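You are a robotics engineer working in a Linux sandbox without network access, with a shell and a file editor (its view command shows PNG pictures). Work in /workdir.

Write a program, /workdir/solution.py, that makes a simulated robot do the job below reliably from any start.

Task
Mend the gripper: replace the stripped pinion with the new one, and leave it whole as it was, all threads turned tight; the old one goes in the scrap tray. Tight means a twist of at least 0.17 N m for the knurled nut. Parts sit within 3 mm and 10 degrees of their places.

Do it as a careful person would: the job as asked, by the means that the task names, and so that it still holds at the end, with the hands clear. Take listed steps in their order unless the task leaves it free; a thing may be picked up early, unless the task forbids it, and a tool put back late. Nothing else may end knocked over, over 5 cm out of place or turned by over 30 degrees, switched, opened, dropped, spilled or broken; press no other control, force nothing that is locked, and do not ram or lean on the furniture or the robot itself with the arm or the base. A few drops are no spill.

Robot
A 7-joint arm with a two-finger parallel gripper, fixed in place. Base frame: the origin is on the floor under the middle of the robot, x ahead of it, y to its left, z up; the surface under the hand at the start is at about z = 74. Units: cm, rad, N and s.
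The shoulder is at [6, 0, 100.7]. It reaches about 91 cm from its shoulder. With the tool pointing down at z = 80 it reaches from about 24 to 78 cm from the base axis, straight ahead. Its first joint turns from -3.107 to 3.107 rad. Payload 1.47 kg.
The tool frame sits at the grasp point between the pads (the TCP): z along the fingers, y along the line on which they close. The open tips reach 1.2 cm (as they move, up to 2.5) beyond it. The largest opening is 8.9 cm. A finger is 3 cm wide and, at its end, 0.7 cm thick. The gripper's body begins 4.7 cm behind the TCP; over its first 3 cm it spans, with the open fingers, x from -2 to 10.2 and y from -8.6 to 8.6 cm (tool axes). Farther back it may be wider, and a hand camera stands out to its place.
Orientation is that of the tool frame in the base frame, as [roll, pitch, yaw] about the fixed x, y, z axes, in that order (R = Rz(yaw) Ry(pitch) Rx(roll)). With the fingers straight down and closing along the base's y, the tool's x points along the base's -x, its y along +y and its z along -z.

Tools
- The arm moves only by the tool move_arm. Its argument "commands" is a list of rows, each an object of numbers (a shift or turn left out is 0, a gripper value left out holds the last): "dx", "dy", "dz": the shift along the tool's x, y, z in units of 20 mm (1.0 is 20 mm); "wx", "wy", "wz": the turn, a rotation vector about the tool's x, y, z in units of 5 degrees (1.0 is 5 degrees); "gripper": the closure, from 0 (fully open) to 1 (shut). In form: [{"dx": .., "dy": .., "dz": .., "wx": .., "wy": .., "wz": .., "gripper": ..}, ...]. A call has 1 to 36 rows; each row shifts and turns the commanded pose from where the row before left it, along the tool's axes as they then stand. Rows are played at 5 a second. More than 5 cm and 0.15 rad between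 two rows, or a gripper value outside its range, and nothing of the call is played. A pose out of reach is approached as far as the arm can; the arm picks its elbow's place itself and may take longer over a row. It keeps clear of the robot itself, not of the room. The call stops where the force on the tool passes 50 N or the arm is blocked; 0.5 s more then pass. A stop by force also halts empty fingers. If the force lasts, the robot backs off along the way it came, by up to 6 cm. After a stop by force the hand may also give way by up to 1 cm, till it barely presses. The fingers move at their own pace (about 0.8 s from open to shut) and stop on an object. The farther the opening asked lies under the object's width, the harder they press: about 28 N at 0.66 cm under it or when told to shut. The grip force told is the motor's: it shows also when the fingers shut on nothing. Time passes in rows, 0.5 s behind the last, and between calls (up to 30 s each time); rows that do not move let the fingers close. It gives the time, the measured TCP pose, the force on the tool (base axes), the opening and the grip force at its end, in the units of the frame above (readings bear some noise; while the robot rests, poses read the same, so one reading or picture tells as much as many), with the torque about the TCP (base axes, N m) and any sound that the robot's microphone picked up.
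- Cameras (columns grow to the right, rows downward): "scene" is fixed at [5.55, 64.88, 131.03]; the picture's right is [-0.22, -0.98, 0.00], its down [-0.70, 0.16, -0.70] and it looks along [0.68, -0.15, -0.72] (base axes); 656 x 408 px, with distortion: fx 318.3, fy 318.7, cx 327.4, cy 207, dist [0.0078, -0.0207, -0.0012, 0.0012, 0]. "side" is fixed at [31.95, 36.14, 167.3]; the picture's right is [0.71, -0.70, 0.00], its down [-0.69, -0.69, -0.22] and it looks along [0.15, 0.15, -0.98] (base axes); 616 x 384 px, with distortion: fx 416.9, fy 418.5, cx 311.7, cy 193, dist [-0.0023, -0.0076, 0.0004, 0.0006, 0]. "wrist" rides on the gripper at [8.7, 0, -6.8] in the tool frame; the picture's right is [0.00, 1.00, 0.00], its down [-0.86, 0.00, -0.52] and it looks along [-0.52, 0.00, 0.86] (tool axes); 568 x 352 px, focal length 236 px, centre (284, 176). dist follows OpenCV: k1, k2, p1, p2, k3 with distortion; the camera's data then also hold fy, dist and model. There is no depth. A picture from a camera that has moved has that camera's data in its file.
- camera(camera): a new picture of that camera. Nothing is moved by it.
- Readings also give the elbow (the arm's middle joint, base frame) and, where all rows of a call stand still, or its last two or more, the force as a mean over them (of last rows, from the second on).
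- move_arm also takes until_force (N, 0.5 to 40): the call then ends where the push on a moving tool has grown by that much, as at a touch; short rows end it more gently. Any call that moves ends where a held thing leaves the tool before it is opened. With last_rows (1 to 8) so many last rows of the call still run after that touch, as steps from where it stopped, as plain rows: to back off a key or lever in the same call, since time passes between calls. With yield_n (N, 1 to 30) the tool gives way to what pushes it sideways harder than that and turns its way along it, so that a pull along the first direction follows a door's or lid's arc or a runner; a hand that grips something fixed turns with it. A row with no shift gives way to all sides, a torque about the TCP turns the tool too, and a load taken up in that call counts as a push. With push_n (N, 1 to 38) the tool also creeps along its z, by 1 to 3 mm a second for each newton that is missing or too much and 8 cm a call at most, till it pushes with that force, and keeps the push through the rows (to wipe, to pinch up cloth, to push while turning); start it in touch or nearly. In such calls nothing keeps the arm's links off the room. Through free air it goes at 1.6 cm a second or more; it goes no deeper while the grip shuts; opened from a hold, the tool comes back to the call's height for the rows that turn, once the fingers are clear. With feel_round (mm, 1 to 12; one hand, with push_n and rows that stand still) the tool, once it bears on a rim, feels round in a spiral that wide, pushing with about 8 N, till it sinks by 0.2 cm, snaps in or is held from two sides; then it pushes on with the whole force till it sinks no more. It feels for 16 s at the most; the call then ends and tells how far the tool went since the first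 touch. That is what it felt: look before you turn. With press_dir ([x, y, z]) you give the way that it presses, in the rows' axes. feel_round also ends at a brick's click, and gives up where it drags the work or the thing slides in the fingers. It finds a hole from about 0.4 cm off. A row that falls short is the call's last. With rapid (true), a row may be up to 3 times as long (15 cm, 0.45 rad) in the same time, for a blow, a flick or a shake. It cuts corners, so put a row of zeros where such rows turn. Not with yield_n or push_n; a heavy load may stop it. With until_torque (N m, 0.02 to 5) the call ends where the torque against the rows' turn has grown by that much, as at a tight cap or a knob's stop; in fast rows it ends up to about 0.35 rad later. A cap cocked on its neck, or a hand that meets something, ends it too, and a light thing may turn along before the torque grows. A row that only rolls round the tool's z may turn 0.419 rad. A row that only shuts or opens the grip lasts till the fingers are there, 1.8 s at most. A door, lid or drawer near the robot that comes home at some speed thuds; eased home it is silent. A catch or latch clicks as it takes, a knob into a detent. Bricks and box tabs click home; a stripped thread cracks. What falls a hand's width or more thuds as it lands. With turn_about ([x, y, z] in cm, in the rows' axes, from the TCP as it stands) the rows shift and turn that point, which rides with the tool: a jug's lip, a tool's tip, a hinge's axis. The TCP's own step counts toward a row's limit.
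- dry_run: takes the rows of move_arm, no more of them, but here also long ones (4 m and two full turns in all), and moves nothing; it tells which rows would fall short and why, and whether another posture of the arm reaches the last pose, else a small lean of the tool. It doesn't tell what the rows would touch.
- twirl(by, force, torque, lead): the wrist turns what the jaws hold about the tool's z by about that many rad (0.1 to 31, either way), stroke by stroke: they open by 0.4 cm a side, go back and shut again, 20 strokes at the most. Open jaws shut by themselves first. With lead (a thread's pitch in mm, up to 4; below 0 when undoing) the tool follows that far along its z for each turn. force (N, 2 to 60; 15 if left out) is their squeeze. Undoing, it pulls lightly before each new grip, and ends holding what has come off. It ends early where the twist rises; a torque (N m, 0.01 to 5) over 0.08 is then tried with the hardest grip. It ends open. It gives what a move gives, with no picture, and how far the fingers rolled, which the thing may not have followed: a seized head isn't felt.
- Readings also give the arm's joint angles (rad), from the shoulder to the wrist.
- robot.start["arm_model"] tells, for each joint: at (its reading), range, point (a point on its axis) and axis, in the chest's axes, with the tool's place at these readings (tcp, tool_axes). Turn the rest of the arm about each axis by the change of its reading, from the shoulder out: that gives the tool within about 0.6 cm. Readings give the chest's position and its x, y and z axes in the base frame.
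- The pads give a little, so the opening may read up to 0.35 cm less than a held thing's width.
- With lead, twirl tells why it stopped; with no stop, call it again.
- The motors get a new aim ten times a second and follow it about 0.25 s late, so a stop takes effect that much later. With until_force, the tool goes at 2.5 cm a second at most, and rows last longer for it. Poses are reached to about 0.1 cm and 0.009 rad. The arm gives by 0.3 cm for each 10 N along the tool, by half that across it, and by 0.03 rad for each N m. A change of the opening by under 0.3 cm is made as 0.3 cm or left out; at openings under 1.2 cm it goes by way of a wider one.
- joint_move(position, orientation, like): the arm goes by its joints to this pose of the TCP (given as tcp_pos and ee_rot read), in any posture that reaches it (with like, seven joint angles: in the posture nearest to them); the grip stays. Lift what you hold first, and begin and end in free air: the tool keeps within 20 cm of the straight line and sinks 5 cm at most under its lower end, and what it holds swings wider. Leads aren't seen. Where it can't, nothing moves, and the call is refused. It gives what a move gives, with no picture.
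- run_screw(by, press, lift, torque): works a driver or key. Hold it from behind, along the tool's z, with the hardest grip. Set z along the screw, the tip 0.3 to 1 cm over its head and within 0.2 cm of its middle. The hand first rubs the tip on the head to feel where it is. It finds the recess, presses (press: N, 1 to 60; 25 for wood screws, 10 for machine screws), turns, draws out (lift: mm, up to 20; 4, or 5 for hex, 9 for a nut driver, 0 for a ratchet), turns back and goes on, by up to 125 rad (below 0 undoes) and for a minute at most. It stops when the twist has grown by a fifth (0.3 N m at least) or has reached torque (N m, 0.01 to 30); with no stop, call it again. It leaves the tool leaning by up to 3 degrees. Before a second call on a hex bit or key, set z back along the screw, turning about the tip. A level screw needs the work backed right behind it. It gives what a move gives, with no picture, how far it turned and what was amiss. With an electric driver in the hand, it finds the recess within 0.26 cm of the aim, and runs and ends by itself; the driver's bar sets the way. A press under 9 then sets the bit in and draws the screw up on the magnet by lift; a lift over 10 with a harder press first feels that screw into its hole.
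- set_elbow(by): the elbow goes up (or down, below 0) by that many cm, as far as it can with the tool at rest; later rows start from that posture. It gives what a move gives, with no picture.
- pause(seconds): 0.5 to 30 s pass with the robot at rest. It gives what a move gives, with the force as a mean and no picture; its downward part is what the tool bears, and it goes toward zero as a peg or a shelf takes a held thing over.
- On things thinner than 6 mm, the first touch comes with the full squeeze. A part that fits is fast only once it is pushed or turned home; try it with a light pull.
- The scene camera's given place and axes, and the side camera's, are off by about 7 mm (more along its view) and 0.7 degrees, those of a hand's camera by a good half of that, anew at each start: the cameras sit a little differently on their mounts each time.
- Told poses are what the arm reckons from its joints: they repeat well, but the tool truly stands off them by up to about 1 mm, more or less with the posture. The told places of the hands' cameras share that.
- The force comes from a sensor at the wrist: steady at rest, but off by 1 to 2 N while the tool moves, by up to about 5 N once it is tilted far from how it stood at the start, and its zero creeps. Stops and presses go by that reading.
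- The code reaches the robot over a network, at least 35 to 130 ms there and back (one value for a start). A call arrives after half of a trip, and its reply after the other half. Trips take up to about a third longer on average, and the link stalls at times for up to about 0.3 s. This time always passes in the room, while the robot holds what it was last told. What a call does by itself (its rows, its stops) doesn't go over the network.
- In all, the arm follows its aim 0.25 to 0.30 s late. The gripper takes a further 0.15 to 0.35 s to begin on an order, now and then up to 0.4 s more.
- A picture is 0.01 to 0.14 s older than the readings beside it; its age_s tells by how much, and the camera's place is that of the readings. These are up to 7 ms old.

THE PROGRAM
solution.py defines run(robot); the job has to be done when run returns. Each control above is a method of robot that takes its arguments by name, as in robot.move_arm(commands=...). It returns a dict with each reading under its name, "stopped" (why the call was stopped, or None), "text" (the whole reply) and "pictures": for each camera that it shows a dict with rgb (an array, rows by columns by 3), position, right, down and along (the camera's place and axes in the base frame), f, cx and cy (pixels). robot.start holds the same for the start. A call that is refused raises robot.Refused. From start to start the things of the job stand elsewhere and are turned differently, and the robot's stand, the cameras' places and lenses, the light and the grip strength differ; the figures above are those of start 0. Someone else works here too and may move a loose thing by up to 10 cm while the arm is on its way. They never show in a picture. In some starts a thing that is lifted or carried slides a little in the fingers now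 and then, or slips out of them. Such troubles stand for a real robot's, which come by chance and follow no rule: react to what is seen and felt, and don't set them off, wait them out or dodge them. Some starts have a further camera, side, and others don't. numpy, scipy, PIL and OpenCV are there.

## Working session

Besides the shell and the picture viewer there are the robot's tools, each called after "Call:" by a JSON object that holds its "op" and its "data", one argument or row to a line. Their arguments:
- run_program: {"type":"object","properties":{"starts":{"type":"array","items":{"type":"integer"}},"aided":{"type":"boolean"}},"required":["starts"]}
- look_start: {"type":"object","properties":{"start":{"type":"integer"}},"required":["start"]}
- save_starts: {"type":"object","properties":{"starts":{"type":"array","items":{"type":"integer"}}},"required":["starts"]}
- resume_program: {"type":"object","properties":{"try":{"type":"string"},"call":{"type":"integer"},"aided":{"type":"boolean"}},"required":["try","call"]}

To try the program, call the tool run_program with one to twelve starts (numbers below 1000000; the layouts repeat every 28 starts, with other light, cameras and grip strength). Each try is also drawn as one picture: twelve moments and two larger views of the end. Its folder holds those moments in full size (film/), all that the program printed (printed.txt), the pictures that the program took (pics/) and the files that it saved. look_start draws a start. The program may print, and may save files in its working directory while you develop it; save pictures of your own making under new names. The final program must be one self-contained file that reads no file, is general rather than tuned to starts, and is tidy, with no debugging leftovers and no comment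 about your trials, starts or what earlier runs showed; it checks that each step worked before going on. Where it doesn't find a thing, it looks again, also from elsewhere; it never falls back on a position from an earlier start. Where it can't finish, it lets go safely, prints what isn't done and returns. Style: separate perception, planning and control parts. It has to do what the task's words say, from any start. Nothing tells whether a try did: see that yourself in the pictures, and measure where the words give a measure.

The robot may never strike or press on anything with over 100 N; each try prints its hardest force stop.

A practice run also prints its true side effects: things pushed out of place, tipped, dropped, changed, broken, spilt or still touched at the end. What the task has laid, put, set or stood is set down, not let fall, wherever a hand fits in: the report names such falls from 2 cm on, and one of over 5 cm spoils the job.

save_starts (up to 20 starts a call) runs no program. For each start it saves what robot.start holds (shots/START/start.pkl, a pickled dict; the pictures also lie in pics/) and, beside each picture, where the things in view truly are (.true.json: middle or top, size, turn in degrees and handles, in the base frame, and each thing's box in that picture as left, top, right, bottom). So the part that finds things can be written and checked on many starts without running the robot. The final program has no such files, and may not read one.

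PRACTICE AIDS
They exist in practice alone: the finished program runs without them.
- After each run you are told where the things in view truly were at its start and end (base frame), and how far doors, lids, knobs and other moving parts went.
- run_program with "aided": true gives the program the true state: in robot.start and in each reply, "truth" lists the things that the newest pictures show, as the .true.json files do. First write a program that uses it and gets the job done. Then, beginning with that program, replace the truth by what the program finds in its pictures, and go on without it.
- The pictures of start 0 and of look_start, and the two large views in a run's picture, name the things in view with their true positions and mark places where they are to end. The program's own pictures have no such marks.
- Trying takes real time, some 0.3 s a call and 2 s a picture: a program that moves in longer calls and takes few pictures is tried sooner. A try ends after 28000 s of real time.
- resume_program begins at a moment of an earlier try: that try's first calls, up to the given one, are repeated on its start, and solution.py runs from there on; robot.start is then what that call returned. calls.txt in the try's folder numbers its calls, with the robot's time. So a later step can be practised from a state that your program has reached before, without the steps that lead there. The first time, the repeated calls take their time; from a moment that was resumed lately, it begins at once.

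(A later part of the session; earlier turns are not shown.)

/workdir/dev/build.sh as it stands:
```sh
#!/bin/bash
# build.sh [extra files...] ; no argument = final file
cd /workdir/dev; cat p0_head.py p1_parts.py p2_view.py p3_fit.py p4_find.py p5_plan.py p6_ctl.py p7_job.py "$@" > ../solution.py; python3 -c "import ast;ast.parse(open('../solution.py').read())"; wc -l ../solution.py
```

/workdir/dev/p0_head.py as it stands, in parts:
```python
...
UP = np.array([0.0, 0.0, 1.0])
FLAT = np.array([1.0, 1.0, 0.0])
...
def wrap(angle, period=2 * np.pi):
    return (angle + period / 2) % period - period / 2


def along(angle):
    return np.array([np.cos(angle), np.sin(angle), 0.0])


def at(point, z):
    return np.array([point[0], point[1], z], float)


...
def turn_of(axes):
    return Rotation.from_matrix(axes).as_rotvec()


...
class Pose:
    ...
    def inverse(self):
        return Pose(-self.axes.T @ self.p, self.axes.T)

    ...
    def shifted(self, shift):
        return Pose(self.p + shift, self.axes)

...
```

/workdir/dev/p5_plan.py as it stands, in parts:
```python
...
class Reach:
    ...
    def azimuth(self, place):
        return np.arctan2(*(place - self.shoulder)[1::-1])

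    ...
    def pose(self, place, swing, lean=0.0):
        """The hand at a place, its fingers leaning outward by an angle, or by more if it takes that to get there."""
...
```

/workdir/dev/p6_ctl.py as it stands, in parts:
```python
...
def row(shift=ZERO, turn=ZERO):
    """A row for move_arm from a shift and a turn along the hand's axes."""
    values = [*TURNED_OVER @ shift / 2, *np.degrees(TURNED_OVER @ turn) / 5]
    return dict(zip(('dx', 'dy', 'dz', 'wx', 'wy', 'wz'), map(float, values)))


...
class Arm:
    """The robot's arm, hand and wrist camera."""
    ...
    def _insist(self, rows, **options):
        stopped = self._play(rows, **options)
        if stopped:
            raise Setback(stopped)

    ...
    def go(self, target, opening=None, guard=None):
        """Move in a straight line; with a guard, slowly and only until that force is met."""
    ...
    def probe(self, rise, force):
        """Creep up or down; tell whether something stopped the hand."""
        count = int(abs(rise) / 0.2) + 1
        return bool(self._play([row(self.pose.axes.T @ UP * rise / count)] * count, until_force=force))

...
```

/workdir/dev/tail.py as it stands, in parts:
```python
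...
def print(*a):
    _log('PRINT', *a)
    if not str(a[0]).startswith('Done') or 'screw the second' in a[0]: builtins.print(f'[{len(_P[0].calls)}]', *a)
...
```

View /workdir/runs/014_start13/film.png

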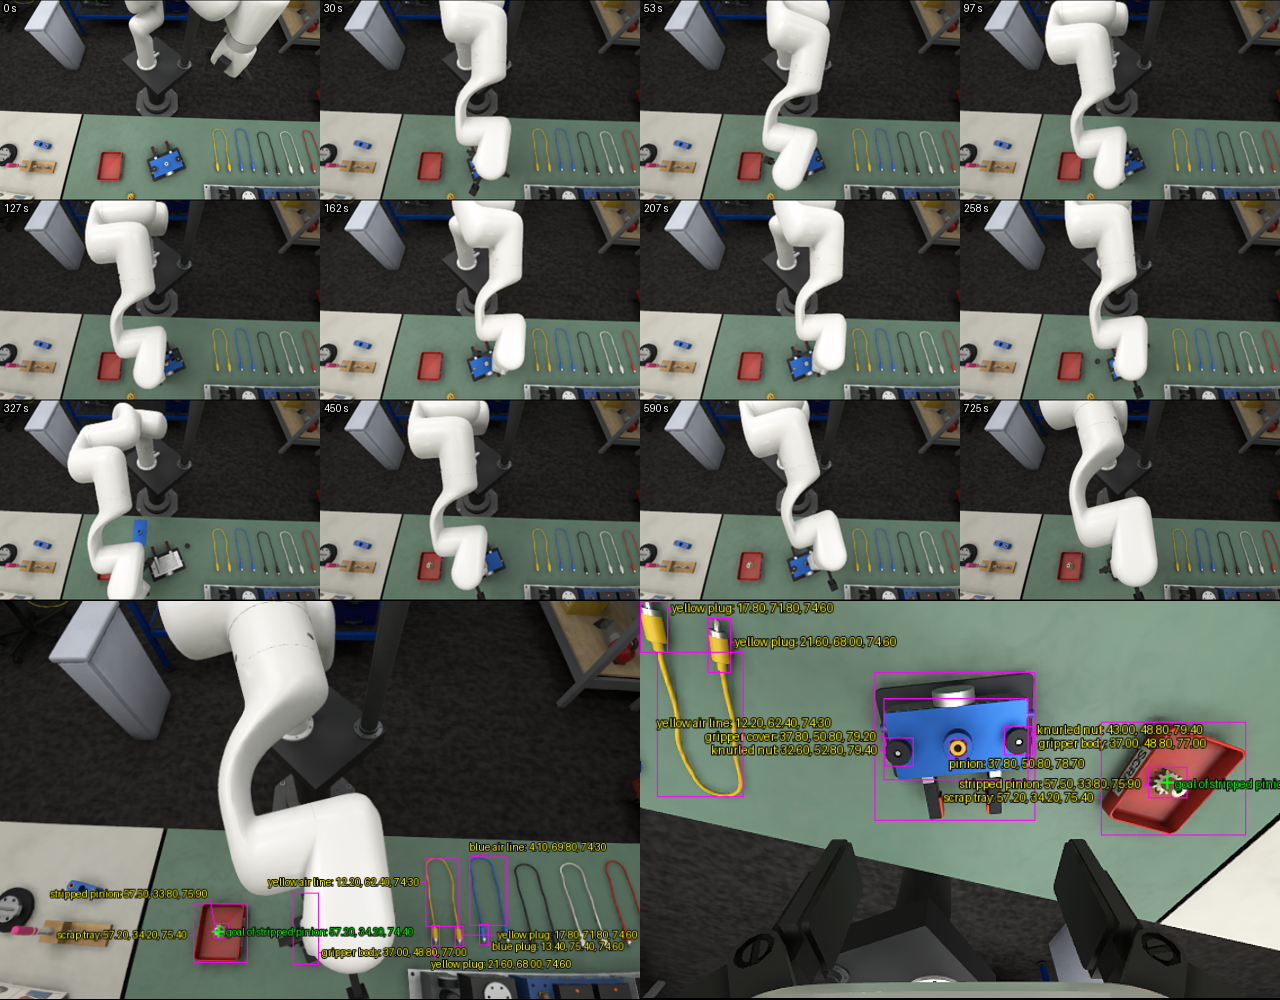

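```bash
cd /workdir/dev; cat > x1.py <<'E'

def run(robot):
    arm = Arm(robot); rng = np.random.default_rng(int(arm.pose.p[0] * 100)); R = {}
    c = arm.reach.shoulder + 55 * along(arm.reach.azimuth(arm.pose.p)); c[2] = 106
    arm.go(Pose(at(arm.pose.p, 106), arm.pose.axes))
    TIP = -3 * UP
    def errs(t):
        e = t(TIP) - arm.pose(TIP); return e * FLAT, wrap(t.yaw - arm.pose.yaw)
    for k in range(32):
        m = 'ABCD'[k % 4]
        t = arm.reach.pose(c + rng.uniform(-6, 6, 3) * FLAT, rng.uniform(-1, 1))
        arm.go(t.shifted([.1, .1, 2.5])); arm.go(t.shifted(0.8 * UP), guard=6); seq = [np.linalg.norm(errs(t)[0])]
        for i in range(4):
            e, y = errs(t); e = arm.pose.axes.T @ e
            if m == 'A':
                er = arm.pose.inverse() @ t.shifted(0.8 * UP); arm._insist([row(er.p + 0.4 * UP, turn_of(er.axes)), row(-0.4 * UP), row(), row()])
            if m == 'B': arm._insist([row(e + 0.4 * UP, y * UP), row(-0.4 * UP), row(), row()])
            if m == 'C': arm._insist([row(e - 0.2 * UP, y * UP), row()])
            if m == 'D': arm._insist([row(e, y * UP), row()])
            seq.append(np.linalg.norm(errs(t)[0]))
        y = errs(t)[1]; arm.probe(-0.7, 4)
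        R.setdefault(m, []).append(seq + [np.linalg.norm(errs(t)[0]), abs(y) * 10, abs(errs(t)[1]) * 10, arm.pose.lean * 10])
    for m, a in R.items(): print(m, np.mean(a, 0).round(3), np.max(a, 0).round(3))
E
./build.sh x1.py
```

```text
1387 ../solution.py
```

Call:
{"op": "run_program", "data": {
  "starts": [13,14],
  "aided": true
}}

```text
start 13: the program ran to its end; ended at 325 s after 225 calls; force stops 0; side effects: none; picture: runs/015_start13/film.png
truly, at the start (base frame, cm): gripper body middle [37.1, 49.0, 77.0], turned -22.0 degrees; pinion middle [58.2, 50.1, 75.5], turned 23.0 degrees; gripper cover middle [37.9, 50.9, 79.2], turned -22.0 degrees; knurled nut middle [32.7, 53.0, 79.4], turned -22.0 degrees; knurled nut middle [43.1, 48.8, 79.4], turned -22.0 degrees; stripped pinion middle [37.9, 50.9, 78.7], turned -22.0 degrees; scrap tray top [57.2, 34.2, 74.4], turned -134.0 degrees; yellow air line middle [12.2, 62.4, 74.3]; blue air line middle [4.1, 69.8, 74.3]; yellow plug middle [21.6, 68.0, 74.6], turned -45.0 degrees; yellow plug middle [17.8, 71.8, 74.6], turned -45.0 degrees
truly, at the end (base frame, cm): gripper body middle [37.1, 49.0, 77.0], turned -22.0 degrees; pinion middle [58.2, 50.1, 75.5], turned 23.0 degrees; gripper cover middle [37.9, 50.9, 79.2], turned -22.0 degrees; knurled nut middle [32.7, 53.0, 79.4], turned -22.0 degrees; knurled nut middle [43.1, 48.8, 79.4], turned -22.0 degrees; stripped pinion middle [37.9, 50.9, 78.7], turned -22.0 degrees; scrap tray top [57.2, 34.2, 74.4], turned -134.0 degrees; yellow air line middle [12.2, 62.4, 74.3]; blue air line middle [4.1, 69.8, 74.3]; yellow plug middle [21.6, 68.0, 74.6], turned -45.0 degrees; yellow plug middle [17.8, 71.8, 74.6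], turned -45.0 degrees; blue plug middle [13.4, 75.4, 74.6], turned -45.0 degrees; blue plug middle [9.6, 79.2, 74.6], turned -45.0 degrees; black plug middle [6.6, 83.9, 74.6], turned -45.0 degrees
A [0.063 0.058 0.056 0.049 0.044 0.045 0.033 0.033 0.023] [0.088 0.075 0.099 0.072 0.091 0.083 0.074 0.074 0.026]
B [0.068 0.059 0.051 0.046 0.028 0.03  0.02  0.02  0.032] [0.131 0.098 0.079 0.094 0.061 0.065 0.034 0.034 0.047]
C [0.07  0.046 0.06  0.053 0.062 0.057 0.03  0.025 0.046] [0.128 0.119 0.097 0.086 0.121 0.098 0.052 0.045 0.069]
D [0.044 0.033 0.033 0.044 0.062 0.064 0.019 0.019 0.04 ] [0.111 0.09  0.082 0.078 0.107 0.092 0.04  0.04  0.069]

start 14: the program ran to its end; ended at 307 s after 225 calls; force stops 0; side effects: none; picture: runs/015_start14/film.png
truly, at the start (base frame, cm): gripper body middle [45.1, 46.4, 77.0], turned 21.0 degrees; pinion middle [60.3, 40.2, 75.5], turned 155.0 degrees; gripper cover middle [44.4, 48.3, 79.2], turned 21.0 degrees; knurled nut middle [39.1, 46.3, 79.4], turned 21.0 degrees; knurled nut middle [49.6, 50.4, 79.4], turned 21.0 degrees; stripped pinion middle [44.4, 48.3, 78.7], turned 21.0 degrees; scrap tray top [71.3, 24.4, 74.4], turned -126.0 degrees; yellow air line middle [22.8, 65.9, 74.3]; blue air line middle [14.7, 73.3, 74.3]
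truly, at the end (base frame, cm): gripper body middle [45.1, 46.4, 77.0], turned 21.0 degrees; pinion middle [60.3, 40.2, 75.5], turned 155.0 degrees; gripper cover middle [44.4, 48.3, 79.2], turned 21.0 degrees; knurled nut middle [39.1, 46.3, 79.4], turned 21.0 degrees; knurled nut middle [49.6, 50.4, 79.4], turned 21.0 degrees; stripped pinion middle [44.4, 48.3, 78.7], turned 21.0 degrees; scrap tray top [71.3, 24.4, 74.4], turned -126.0 degrees; blue air line middle [14.7, 73.3, 74.3]; yellow air line middle [22.8, 65.9, 74.3]; blue plug middle [24.1, 78.9, 74.6], turned -45.0 degrees; yellow plug middle [28.4, 75.3, 74.6], turned -45.0 degrees; blue plug middle [20.2, 82.7, 74.6], turned -45.0 degrees; yellow plug middle [32.2, 71.5, 74.6], turned -45.0 degrees; black plug middle [17.2, 87.5, 74.6], turned -45.0 degrees
A [0.058 0.044 0.031 0.041 0.03  0.036 0.033 0.033 0.036] [0.144 0.104 0.057 0.083 0.074 0.084 0.077 0.077 0.075]
B [0.051 0.034 0.038 0.048 0.032 0.036 0.023 0.023 0.037] [0.092 0.074 0.072 0.1   0.062 0.062 0.055 0.055 0.072]
C [0.053 0.062 0.054 0.041 0.055 0.059 0.017 0.017 0.041] [0.07  0.095 0.096 0.079 0.111 0.091 0.057 0.057 0.069]
D [0.048 0.048 0.061 0.074 0.072 0.072 0.049 0.049 0.042] [0.077 0.085 0.097 0.148 0.096 0.103 0.071 0.071 0.091]
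```

```bash
cd /workdir/dev && cat build.sh && wc -l p*.py && cat p0_head.py p1_parts.py
```

```text
#!/bin/bash
# build.sh [extra files...] ; no argument = final file
cd /workdir/dev; cat p0_head.py p1_parts.py p2_view.py p3_fit.py p4_find.py p5_plan.py p6_ctl.py p7_job.py "$@" > ../solution.py; python3 -c "import ast;ast.parse(open('../solution.py').read())"; wc -l ../solution.py
  140 p0_head.py
  109 p1_parts.py
   96 p2_view.py
  131 p3_fit.py
  179 p4_find.py
  166 p5_plan.py
  126 p6_ctl.py
  417 p7_job.py
   28 pl.py
 1392 total
"""Replace the stripped pinion of a rack-and-pinion gripper.

Sections: geometry, perception, planning, control, and the job itself.
Lengths are in cm, angles in rad, forces in N; places are in the base frame.
"""
from dataclasses import dataclass

import cv2
import numpy as np
from scipy.optimize import least_squares
from scipy.spatial.transform import Rotation

# ============================================================== geometry

UP = np.array([0.0, 0.0, 1.0])
FLAT = np.array([1.0, 1.0, 0.0])
ZERO = np.zeros(3)


def wrap(angle, period=2 * np.pi):
    return (angle + period / 2) % period - period / 2


def along(angle):
    return np.array([np.cos(angle), np.sin(angle), 0.0])


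def at(point, z):
    return np.array([point[0], point[1], z], float)


def apart(a, b):
    """Horizontal distance."""
    return np.linalg.norm((np.asarray(a) - b)[..., :2], axis=-1)


def spin(vector):
    return Rotation.from_rotvec(vector).as_matrix()


def turn_of(axes):
    return Rotation.from_matrix(axes).as_rotvec()


def tilt_to(direction):
    """The shortest turn that takes the vertical to a direction."""
    axis = np.cross(UP, direction)
    size = np.linalg.norm(axis)
    return axis / size * np.arctan2(size, direction[2]) if size > 1e-9 else ZERO


@dataclass
class Pose:
    p: np.ndarray
    axes: np.ndarray

    @staticmethod
    def level(p, yaw=0.0):
        return Pose(np.array(p, float), spin(yaw * UP))

    def __call__(self, points):
        return np.asarray(points, float) @ self.axes.T + self.p

    def __matmul__(self, other):
        return Pose(self(other.p), self.axes @ other.axes)

    def inverse(self):
        return Pose(-self.axes.T @ self.p, self.axes.T)

    def nudged(self, change):
        """Shifted by change[:3] and turned about its own origin by change[3:]."""
        return Pose(self.p + change[:3], spin(change[3:]) @ self.axes)

    def shifted(self, shift):
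        return Pose(self.p + shift, self.axes)

    def turned(self, angle):
        """Turned about its own z."""
        return Pose(self.p, self.axes @ spin(angle * UP))

    @property
    def tilt(self):
        return tilt_to(self.axes[:, 2])

    @property
    def yaw(self):
        x = spin(-self.tilt) @ self.axes[:, 0]
        return np.arctan2(x[1], x[0])

    @property
    def lean(self):
        return np.arccos(np.clip(self.axes[2, 2], -1, 1))


def circle(radius, z, count=32):
    return np.array([radius * along(a) + z * UP for a in np.arange(count) * 2 * np.pi / count])


def rectangle(length, width, z):
    return np.array([[x * length / 2, y * width / 2, z] for x, y in ((1, -1), (1, 1), (-1, 1), (-1, -1))])


def prism(outline, height):
    return np.vstack([outline, outline + height * UP])


def rim(outline, spacing, corner=0.0):
    """Short segments along a closed, anticlockwise outline, leaving out its corners."""
    segments = []
    for a, b in zip(outline, np.roll(outline, -1, 0)):
        length = np.linalg.norm(b - a)
        way = (b - a) / length
        count = max(1, round((length - 2 * corner) / spacing))
        for s in corner + (np.arange(count) + 0.5) * (length - 2 * corner) / count:
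            segments.append([a + way * s, a + way * (s + 0.01)])
    return np.array(segments)


def disc(radius):
    """A round kernel; the radius is in cells."""
    return cv2.getStructuringElement(cv2.MORPH_ELLIPSE, (2 * round(radius) + 1,) * 2)


class Grid:
    """Square cells on the level plane through a place."""

    CELL = 0.4

    def __init__(self, centre, half_width):
        count = round(half_width / self.CELL)
        x, y = np.meshgrid(*[np.arange(-count, count + 1) * self.CELL] * 2)
        self.places = centre + np.dstack([x, y, 0 * x])
        self.shape = x.shape

    def cells(self, points):
        """Columns and rows."""
        return np.rint((points - self.places[0, 0])[..., :2] / self.CELL).astype(np.int32)

    def footprint(self, points):
        return cv2.fillConvexPoly(np.zeros(self.shape, np.uint8), cv2.convexHull(self.cells(points)), 1)


# ------------------------------------------------------------- the parts
# A part's own frame has its origin in the middle of its foot and z along its axis.
# The body's frame is that of the cover when it lies in place.

TABLE_Z = 74.0      # roughly; a touch measures it
BODY_TOP = 4.3      # over the table
PINION_SEAT = np.array([0.0, 0.0, -1.1])
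NUT_SEATS = [np.array([5.6, 0.0, 0.4]), np.array([-5.6, 0.0, 0.4])]
STUD_LENGTH = 1.4   # over a nut's seat
THREAD_LENGTH = 0.6  # from a tight nut to a loose one
THREAD_PITCH = 0.1
TRAY_FLOOR = 0.4
TEETH = 12


@dataclass
class Edge:
    """An outline, as anticlockwise segments, across which a channel of a picture steps."""
    segments: np.ndarray
    channel: str
    step: float             # least step from outside to inside, with its sign
    wall: float = 0.0       # depth of the wall that hangs from it, if that counts as inside


@dataclass
class Part:
    name: str
    colour: str
    solids: list            # convex point sets that make up its shape
    edges: list
    radius: float
    height: float
    period: float = 0.0     # turn after which it looks the same; 0 if round
    grip_width: float = 0.0
    grip_height: float = 0.0  # of the TCP over its foot
    stances: tuple = ()     # how far its axis leans in the ways that it may come to rest

    @property
    def points(self):
        return np.vstack(self.solids)

    @property
    def middle(self):
        return 0.4 * self.height * UP

    @property
    def oblong(self):
        return self.period == np.pi


def pinion(name, colour):
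    tooth = np.array([[1.1, -0.17, 0], [1.4, -0.12, 0], [1.67, -0.06, 0],
                      [1.67, 0.06, 0], [1.4, 0.12, 0], [1.1, 0.17, 0]])
    teeth = [prism(Pose.level(ZERO, k * 2 * np.pi / TEETH)(tooth), 1.05) for k in range(TEETH)]
    return Part(name, colour, teeth + [prism(circle(1.18, 0), 1.05), prism(circle(0.77, 0), 3.0)],
                [Edge(rim(circle(0.75, 3.0, 12), 1), 'lightness', 0.08),
                 Edge(rim(circle(0.33, 3.0, 20), 1), 'lightness', -0.08)],
                radius=1.7, height=3.0, period=2 * np.pi / TEETH, grip_width=1.6, grip_height=3.8,
                stances=(0.0, 2.0, np.pi))


NEW_PINION = pinion('new pinion', 'brass')
OLD_PINION = pinion('stripped pinion', 'cream')
NUT = Part('knurled nut', 'black', [prism(circle(1.2, 0.5), 1.0), prism(circle(0.6, 0), 0.5)],
           [Edge(rim(circle(1.17, 1.5), 1), 'brightness', -0.1, wall=1.0),
            Edge(rim(circle(0.36, 1.5, 8), 1), 'brightness', -0.03)],
           radius=1.2, height=1.5, grip_width=2.4, grip_height=2.75, stances=(0.0, np.pi / 2))
COVER = Part('cover', 'blue', [prism(rectangle(13.2, 6.8, 0), 0.4), prism(circle(1.4, 0), 1.8)],
             [Edge(rim(rectangle(13.2, 6.8, 0.4), 0.3, 0.5), 'blueness', 0.12),
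              Edge(rim(circle(0.85, 1.83, 24), 1), 'blueness', -0.08)],
             radius=7.4, height=1.8, period=np.pi, grip_width=2.8, grip_height=3.1, stances=(0.0,))
TRAY = Part('scrap tray', 'red', [prism(rectangle(12, 10, 0), 2.8)], [], radius=7.8, height=2.8, period=np.pi)
BODY = Part('gripper body', 'metal', [prism(rectangle(13.2, 6.8, -0.4), 0.4)],
            [Edge(rim(rectangle(13.2, 6.8, 0), 0.25, 0.2), 'lightness', 0.1)], radius=10, height=0.0, period=np.pi)
STUD_EDGES = [Edge(rim(circle(0.25, STUD_LENGTH, 16), 1), 'lightness', 0.1)]


# -------------------------------------------------------------- the hand
# The hand's frame is the tool's turned over, so that z is up when the fingers point down.

TURNED_OVER = np.diag([1.0, -1.0, -1.0])
WIDEST = 8.9


def finger_reach(opening):
    """How far the finger tips stand beyond the TCP."""
    return np.sqrt(5.5 ** 2 - (opening / 2 - 0.9) ** 2) - 3.01


def finger_solids(opening):
    """The fingers and their links."""
    inner, tip = opening / 2, -finger_reach(opening)
    sections = [[(inner, tip), (inner + 0.7, tip), (inner + 0.7, tip + 5.5), (inner, tip + 5.5)],
                [(inner + 0.4, tip + 2.0), (inner + 1.1, tip + 2.0), (inner + 1.1, tip + 6), (inner + 0.4, tip + 6)],
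                [(inner + 0.6, tip + 4.2), (inner + 1.8, tip + 4.2), (6.5, 7.0), (0.6, 7.0)]]
    return [np.array([[x, side * y, z] for x in (-1.5, 1.5) for y, z in section])
            for section in sections for side in (-1, 1)]


def hand_points(opening):
    """Points on the outside of the fingers, the housing, the camera and the wrist."""
    inner, tip = opening / 2, -finger_reach(opening)
    fingers = [[x, side * (inner + y), tip + z] for x in (-1.5, 0, 1.5) for side in (-1, 1)
               for y, z in ((0, 0), (0.7, 0), (1.1, 2.0), (1.8, 4.2))]
    housing = [[x, y, 4.7] for x in np.linspace(-2, 10.2, 6) for y in np.linspace(-8.6, 8.6, 7)]
    camera = [[12.0, y, 6.8] for y in (-3, 0, 3)]
    return np.vstack([fingers, housing, camera] + [circle(4.5, z, 8) for z in (12, 18, 24)])
```

```bash
cd /workdir/dev && cat p2_view.py p3_fit.py p4_find.py
```

```text
# ============================================================ perception

def ramp(value, low, high):
    return np.clip((value - low) / (high - low), 0, 1)


def told_camera(picture):
    axes = np.column_stack([picture['right'], picture['down'], picture['along']])
    return Pose(np.array(picture['position'], float), Rotation.from_matrix(axes).as_matrix())


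class View:
    """A picture with the pose of its camera; for the wrist camera also that of the hand."""

    def __init__(self, picture, hand=None, mount=None, opening=None):
        self.focal = np.array([picture['f'], picture.get('fy', picture['f'])])
        self.centre = np.array([picture['cx'], picture['cy']])
        rgb = np.asarray(picture['rgb'], np.float32)
        if picture.get('dist') is not None:
            lens = np.array([[self.focal[0], 0, self.centre[0]], [0, self.focal[1], self.centre[1]], [0, 0, 1]])
            rgb = cv2.undistort(rgb, lens, np.array(picture['dist'], float))
        self.rgb = cv2.GaussianBlur(rgb, (0, 0), 0.7)
        self.shape = self.rgb.shape[:2]
        self.hand = hand
        self.camera = told_camera(picture) if hand is None else hand @ mount
        self.hidden = np.zeros(self.shape, bool)
        if hand is not None:
            self.hide(finger_solids(opening), hand)
        self.maps = self._colour_maps()

    def _colour_maps(self):
        """How much each pixel looks like each material, and channels for finding edges."""
        red, green, blue = np.moveaxis(self.rgb + 6, 2, 0)
        warm, cool = np.log(red / green), np.log(blue / green)
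        greenish = (warm < -0.1) & (warm > -0.4) & (cool < -0.02) & (cool > -0.35) & (green > 50)
        mat_warm, mat_cool, level = -0.21, -0.13, 135.0
        if greenish.mean() > 0.02:
            mat_warm, mat_cool, level = (np.median(c[greenish]) for c in (warm, cool, green))
        warm, cool = warm - mat_warm, cool - mat_cool
        off_mat = np.hypot(warm, cool)
        bright = np.maximum(np.maximum(red, green), blue) / level
        return {
            'mat': ((off_mat < 0.1) & (green > 0.4 * level)).astype(np.float32),
            'blue': ramp(cool - warm, 0.4, 0.9),
            'brass': ramp(warm - cool, 0.2, 0.75) * ramp(warm, 0.9, 0.7),
            'red': ramp(warm + 0.8 * cool, 0.45, 0.85) * ramp(warm, 0.4, 0.7),
            'black': ramp(bright, 0.7, 0.45) * ramp(off_mat, 0.6, 0.45),
            'cream': ramp(warm - cool, 0.14, 0.26) * ramp(warm, 0.08, 0.18) * ramp(warm, 0.7, 0.55)
            * ramp(cool, -0.45, -0.3) * ramp(bright, 0.25, 0.4),
            'metal': ramp(warm, 0.06, 0.14) * ramp(warm, 0.45, 0.35) * ramp(cool, 0, 0.08) * ramp(bright, 0.7, 0.9),
            'blueness': (blue - red) / level,
            'lightness': red / level,
            'brightness': bright,
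        }

    def project(self, points, camera=None):
        local = (camera or self.camera).inverse()(points)
        return self.centre + self.focal * local[..., :2] / np.maximum(local[..., 2:], 0.5)

    def sees(self, pixels):
        u, v = np.moveaxis(np.rint(pixels).astype(int), -1, 0)
        inside = (u > 2) & (v > 2) & (u < self.shape[1] - 3) & (v < self.shape[0] - 3)
        return inside & ~self.hidden[np.where(inside, v, 0), np.where(inside, u, 0)]

    def sample(self, name, pixels):
        grid = np.asarray(pixels, np.float32).reshape(-1, pixels.shape[-2], 2)
        values = cv2.remap(self.maps[name], grid, None, cv2.INTER_LINEAR, borderMode=cv2.BORDER_REPLICATE)
        return values.reshape(pixels.shape[:-1])

    def colour_at(self, name, places):
        """A colour map at some places, and whether each of them is in sight."""
        pixels = self.project(places)
        return self.sample(name, pixels), self.sees(pixels)

    def silhouette(self, solids, pose, box, fine=4):
        """How much of each pixel of a box (left, top, right, bottom) some solids cover."""
        size = (box[2] - box[0], box[3] - box[1])
        canvas = np.zeros((size[1] * fine, size[0] * fine), np.uint8)
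        corners = (self.project(pose(np.vstack(solids))) - box[:2] + 0.5) * fine - 0.5
        corners = np.rint(np.clip(corners, -8000, 8000) * 16).astype(np.int32)
        for points in np.split(corners, np.cumsum([len(s) for s in solids])[:-1]):
            cv2.fillConvexPoly(canvas, cv2.convexHull(points), 255, shift=4)
        return cv2.resize(canvas, size, interpolation=cv2.INTER_AREA) / np.float32(255)

    def hide(self, solids, pose):
        """Mark what some solids stand in front of."""
        covered = self.silhouette(solids, pose, np.array([0, 0, *self.shape[::-1]]), fine=1)
        self.hidden |= cv2.dilate(covered, np.ones((5, 5))) > 0

    def box_round(self, solids, pose, margin):
        pixels = self.project(pose(np.vstack(solids)))
        limit = np.array(self.shape[::-1])
        low = np.clip(pixels.min(0) - margin, 0, limit - 2)
        return np.concatenate([low, np.clip(pixels.max(0) + margin, low + 2, limit)]).astype(int)


# ------------------------------------------------- fitting models to views

def freedoms(shifts=(), turns=()):
    """The ways in which a fit may move a pose; a vector's length is how far that is likely."""
    return np.array([[*s, 0, 0, 0] for s in shifts] + [[0, 0, 0, *t] for t in turns], float).T


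SLIDE = freedoms([(3, 0, 0), (0, 3, 0)])
SLIDE_AND_TURN = freedoms([(3, 0, 0), (0, 3, 0)], [(0, 0, 1)])
SHIFT = freedoms(2 * np.eye(3))
SHIFT_AND_TURN = freedoms(2 * np.eye(3), [(0, 0, 1)])
ANY_WAY = freedoms(2 * np.eye(3), 0.5 * np.eye(3))


class EdgeMatch:
    """Where a view shows the points of an edge, looked for near where a pose puts them."""

    def __init__(self, view, edge, pose, reach):
        segments = edge.segments.copy()
        outward = np.cross(segments[:, 1] - segments[:, 0], UP)
        facing = np.sum((pose.inverse()(view.camera.p) - segments[:, 0]) * outward, 1) > 0
        segments[facing, :, 2] -= edge.wall
        pixels = view.project(pose(segments))
        way = pixels[:, 1] - pixels[:, 0]
        normals = way[:, ::-1] * [-1, 1] / np.maximum(np.linalg.norm(way, axis=1, keepdims=True), 1e-9)
        offsets = np.arange(-reach - 1.5, reach + 1.6, 0.5)
        profiles = view.sample(edge.channel, pixels[:, :1] + offsets[:, None] * normals[:, None])
        steps = (profiles[:, :-4] - profiles[:, 4:]) / edge.step
        peak = steps[:, 1:-1].argmax(1) + 1
        before, top, after = (steps[np.arange(len(peak)), peak + k] for k in (-1, 0, 1))
        offset = offsets[2:-2][peak] + 0.25 * (before - after) / np.minimum(before - 2 * top + after, -1e-6)
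        found = pixels[:, 0] + offset[:, None] * normals
        visible = view.sees(pixels[:, 0])
        good = visible & (top > 1) & (top >= before) & (top >= after)
        good[good] = view.sees(found[good])
        self.view, self.visible = view, visible.sum()
        self.points, self.found, self.normals = segments[good, 0], found[good], normals[good]

    def errors(self, pose, camera=None):
        return np.sum((self.view.project(pose(self.points), camera) - self.found) * self.normals, 1)


def agreement(matches, pose):
    """The share of the visible edge points that lie where the pose puts them."""
    close = sum(np.sum(np.abs(m.errors(pose)) < 1.0) for m in matches)
    return close / max(sum(m.visible for m in matches), 12)


def fit_edges(views, edges, pose, ways, reaches=(6, 3, 1.5)):
    """The pose at which some edges fall on those in the views, and how well they do."""
    x = np.zeros(ways.shape[1])
    for reach in reaches:
        matches = [EdgeMatch(v, e, pose.nudged(ways @ x), reach) for v in views for e in edges]

        def residuals(x):
            moved = pose.nudged(ways @ x)
            return np.concatenate([m.errors(moved) for m in matches] + [0.5 * x])

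        x = least_squares(residuals, x, loss='cauchy', f_scale=0.25 * reach).x
    pose = pose.nudged(ways @ x)
    return pose, agreement(matches, pose)


class ShapeMatch:
    """A part's silhouette against the patch of its colour in a view."""

    def __init__(self, view, part, pose):
        self.view, self.part = view, part
        self.box = box = view.box_round(part.solids, pose, 9)
        window = np.s_[box[1]:box[3], box[0]:box[2]]
        self.visible = (~view.hidden[window]).astype(np.float32)
        self.seen = view.maps[part.colour][window] * self.visible
        self.fine = 4 if self.seen.size < 20000 else 2

    def drawn(self, pose):
        covered = self.view.silhouette(self.part.solids, pose, self.box, self.fine)
        return cv2.GaussianBlur(covered, (0, 0), 0.7) * self.visible

    def errors(self, pose, blur):
        return cv2.GaussianBlur(self.drawn(pose) - self.seen, (0, 0), blur).ravel()

    def overlap(self, pose):
        drawn = self.drawn(pose)
        return np.minimum(drawn, self.seen).sum() / max(np.maximum(drawn, self.seen).sum(), 10)


def fit_shape(views, part, pose, ways, blurs=(2.5, 1.0)):
    """The pose at which a part's silhouette covers its colour in the views, and how well it does."""
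    x = np.zeros(ways.shape[1])
    probes = np.diag(0.03 / np.linalg.norm(ways, axis=0))
    for blur in blurs:
        matches = [ShapeMatch(v, part, pose.nudged(ways @ x)) for v in views]

        def residuals(x):
            moved = pose.nudged(ways @ x)
            return np.concatenate([m.errors(moved, blur) for m in matches] + [0.7 * x])

        def slopes(x):
            return np.column_stack([(residuals(x + d) - residuals(x - d)) / (2 * d.sum()) for d in probes])

        x = least_squares(residuals, x, slopes, max_nfev=8, xtol=1e-3, ftol=1e-3).x
    pose = pose.nudged(ways @ x)
    return pose, float(np.mean([m.overlap(pose) for m in matches]))


def best_phase(view, part, pose):
    """The turn about its own axis at which a part's silhouette fits best."""
    match = ShapeMatch(view, part, pose)
    return max((pose.turned(a) for a in np.arange(-4, 4) * part.period / 8), key=match.overlap)


def calibrate(views, mount, cover):
    """The wrist camera's true mount and the cover's pose, from views of the cover in many poses of the hand."""
    ways = freedoms([(0.5, 0, 0), (0, 0.5, 0), (0, 0, 0.5)], 0.01 * np.eye(3))
    x = np.zeros(9)

    def unpack(x):
        return mount.nudged(ways @ x[:6]), cover.nudged(SLIDE_AND_TURN @ x[6:])

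    def residuals(x):
        mounted, pose = unpack(x)
        return np.concatenate([m.errors(pose, m.view.hand @ mounted) for m in matches] + [x])

    for reach in (14, 8, 4, 2, 1.5):
        matches = [EdgeMatch(v, e, unpack(x)[1], reach) for v in views for e in COVER.edges]
        x = least_squares(residuals, x, loss='cauchy', f_scale=0.25 * reach).x
        for view in views:
            view.camera = view.hand @ unpack(x)[0]
    return *unpack(x), agreement(matches, unpack(x)[1])


# --------------------------------------------------------- finding things

def on_mat(views, place, radius, table):
    """The share of mat on a ring round a place."""
    mat, seen = np.array([view.colour_at('mat', circle(radius, table) + place * FLAT) for view in views]).swapaxes(0, 1)
    return (mat * seen).sum() / max(seen.sum(), 8)


def blobs(views, part, foot, half_width, count=5):
    """Upright poses, level with a place and round it, where the part's colour fills about its outline."""
    grid = Grid(foot + part.middle, half_width)
    colour, seen = np.array([view.colour_at(part.colour, grid.places) for view in views]).swapaxes(0, 1)
    colour = (colour * seen).sum(0) / np.maximum(seen.sum(0), 1)
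    yaws = np.arange(0, np.pi, np.pi / 12) if part.oblong else [0.0]
    scores = []
    for yaw in yaws:
        inside = Grid(ZERO, part.radius + 2).footprint(Pose.level(ZERO, yaw)(part.points) * 0.85)
        outside = cv2.dilate(inside, disc(5)) - cv2.dilate(inside, disc(2))
        scores.append(cv2.filter2D(colour, -1, inside / inside.sum() - 0.7 * outside / outside.sum()))
    score, best = np.max(scores, 0), np.argmax(scores, 0)
    for _ in range(count):
        cell = np.unravel_index(score.argmax(), score.shape)
        if score[cell] < 0.33:
            return
        yield Pose.level(grid.places[cell] - part.middle, yaws[best[cell]])
        score[apart(grid.places, grid.places[cell]) < part.radius + 1] = 0


def find_upright(views, part, foot, half_width):
    """Poses and overlaps of all that looks like a part standing level with a place, the best first."""
    found = []
    for pose in blobs(views, part, foot, half_width):
        showing = [view for view in views if ShapeMatch(view, part, pose).overlap(pose) > 0.3]
        if showing:
            pose, overlap = fit_shape(showing, part, pose, SLIDE_AND_TURN if part.oblong else SLIDE)
            found.append((pose, overlap - (0.1 if len(showing) == 1 < len(views) else 0.0)))
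    return sorted((item for item in found if item[1] > 0.45), key=lambda item: -item[1])


def find_covers(views, near, half_width):
    """Poses and overlaps of all that looks like the cover on its body, which stands on the mat."""
    return [(pose, overlap) for pose, overlap in find_upright(views, COVER, at(near, TABLE_Z + BODY_TOP), half_width)
            if on_mat(views, pose.p, BODY.radius + 2, TABLE_Z) > 0.25]


def find_resting(views, part, guess):
    """The pose of a part that may lie any way up, and its overlap, from close views on different sides."""
    trials = []
    for lean in part.stances:
        for yaw in np.arange(8) * np.pi / 4 if 0 < lean < np.pi else [guess.yaw]:
            axes = spin(yaw * UP) @ spin([0, lean, 0])
            start = Pose(guess(part.middle) - axes @ part.middle, axes)
            trials.append(fit_shape(views, part, start, SHIFT_AND_TURN, blurs=(5, 2)))
    pose, overlap = max(trials, key=lambda trial: trial[1])
    if pose.lean > 0.1:
        return fit_shape(views, part, pose, ANY_WAY)
    if part.oblong:
        pose, overlap = fit_shape(views, part, pose, ANY_WAY)
    sharper, agreeing = fit_edges(views, part.edges, pose, ANY_WAY if part.oblong else SHIFT)
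    return sharper if agreeing > 0.45 else pose, overlap


def find_held(view, part, pose):
    """The pose of a part in the fingers, and whether it sits there as expected."""
    x, y, z = view.hand.axes.T
    if part.oblong:
        found, agreeing = fit_edges([view], part.edges, pose, freedoms([x, 0.1 * y, z], [0.05 * x, 0.2 * y, z]),
                                    reaches=(14, 6, 3, 1.5))
        return found, agreeing > 0.6 and found.lean < 0.05
    found, agreeing = fit_edges([view], part.edges, pose, freedoms([x, 0.1 * y]))
    sound = agreeing > 0.45 and apart(found.p, pose.p) < 0.25
    if part.period:
        gear, overlap = fit_shape([view], part, best_phase(view, part, found), freedoms([x, 0.1 * y], [z]))
        return gear, sound and overlap > 0.75 and apart(gear.p, found.p) < 0.15
    return found, sound


@dataclass(eq=False)
class Item:
    """One of the things of the job, and where it was last seen."""
    part: Part
    pose: Pose
    lost: bool = False

    @property
    def upright(self):
        return self.pose.lean < 0.5

    def seen_at(self, pose):
        """Of the poses that look the same, keep the one that is turned least."""
        if self.upright and pose.lean < 0.5:
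            turn = self.pose.yaw - pose.yaw
            pose = pose.turned(turn - wrap(turn, np.pi) if self.part.oblong else turn)
        self.pose, self.lost = pose, False


class Scene:
    """What is known of the things of the job."""

    def __init__(self, table, cover):
        self.table = table
        self.body = Item(BODY, cover)
        self.cover = Item(COVER, cover)
        self.nuts = [Item(NUT, cover @ Pose.level(seat)) for seat in NUT_SEATS]
        self.old_pinion = Item(OLD_PINION, cover @ Pose.level(PINION_SEAT))
        self.new_pinion = Item(NEW_PINION, Pose.level(at(cover.p, table)), lost=True)
        self.tray = Item(TRAY, Pose.level(at(cover.p, table)), lost=True)

    def loose_things(self, but):
        things = [self.cover, *self.nuts, self.old_pinion, self.new_pinion, self.tray]
        return [thing for thing in things if thing is not but and not thing.lost]

    def over(self, thing, place, margin=0.0):
        """Whether a place is within the outline of the body, the cover or the tray."""
        local = thing.pose.inverse()(place)
        return not thing.lost and np.all(np.abs(local[:2]) < thing.part.points.max(0)[:2] + margin)

    def level_at(self, place):
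        """The height of what a thing would rest on."""
        levels = [(self.cover, self.cover.pose.p[2] + 0.4), (self.body, self.body.pose.p[2]),
                  (self.tray, self.table + TRAY_FLOOR)]
        return next((level for thing, level in levels if self.over(thing, place)), self.table)

    def stud_under(self, item):
        """The seat of the stud that an upright nut is on, if it is on one."""
        seats = [seat for seat in self.body.pose(NUT_SEATS) if apart(seat, item.pose.p) < 0.5]
        return seats[0] if seats and item.part is NUT and item.upright else None

    def could_be(self, views, item, pose):
        """Whether a look-alike is among the things of the job, and none of the others."""
        twins = [other for other in self.loose_things(item) if other.part is item.part]
        if any(apart(pose.p, twin.pose.p) < 1.5 for twin in twins):
            return False
        return (self.over(self.body, pose.p, 3.0) or self.over(self.tray, pose.p)
                or on_mat(views, pose.p, item.part.radius + 2, self.table) > 0.25)

    def guesses(self, views, item):
        """Rough poses at which views from high up may show an item, the likeliest first."""
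        body = self.body.pose.p
        found = []
        if item is not self.body:
            found += find_upright(views, item.part, at(body, self.table), 50)
        if item is not self.tray:
            found += find_upright(views, item.part, body, 14 if item.part.oblong else 9)
        found.sort(key=lambda guess: -guess[1])
        return [pose for pose, _ in found if self.could_be(views, item, pose)]

    def track(self, view, item):
        """Bring an item's pose up to date from a close view, or mark it as lost."""
        part = item.part
        ways = SLIDE if item.upright and not part.oblong else SLIDE_AND_TURN

        def fit(guess):
            if item.upright and part.edges:
                return fit_edges([view], part.edges, guess, ways)
            pose, overlap = fit_shape([view], part, guess, ways)
            return pose, overlap - 0.15

        fits = [fit(item.pose)]
        if fits[0][1] < 0.6 and item.upright:
            fits += [fit(pose) for pose, _ in find_upright([view], part, item.pose.p, 14)
                     if self.could_be([view], item, pose)]
        pose, quality = max(fits, key=lambda found: found[1])
        item.lost = quality < 0.42
        if not item.lost:
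            item.seen_at(pose)
        return not item.lost

    def identify(self, views, item, guess):
        """Find out from close views how an item rests near a guess; tell whether it is there."""
        pose, overlap = find_resting(views, item.part, guess)
        if overlap < 0.6 or apart(pose.p, guess.p) > 5 or not -1 < pose(item.part.points)[:, 2].min() - self.table < 8:
            return False
        if item.part is NUT and pose.lean < 0.5 and pose.p[2] < self.level_at(pose.p) - 0.25:
            pose = pose @ Pose(2 * UP, TURNED_OVER)     # its head is too low: the collar is on top
        item.seen_at(pose)
        return True
```

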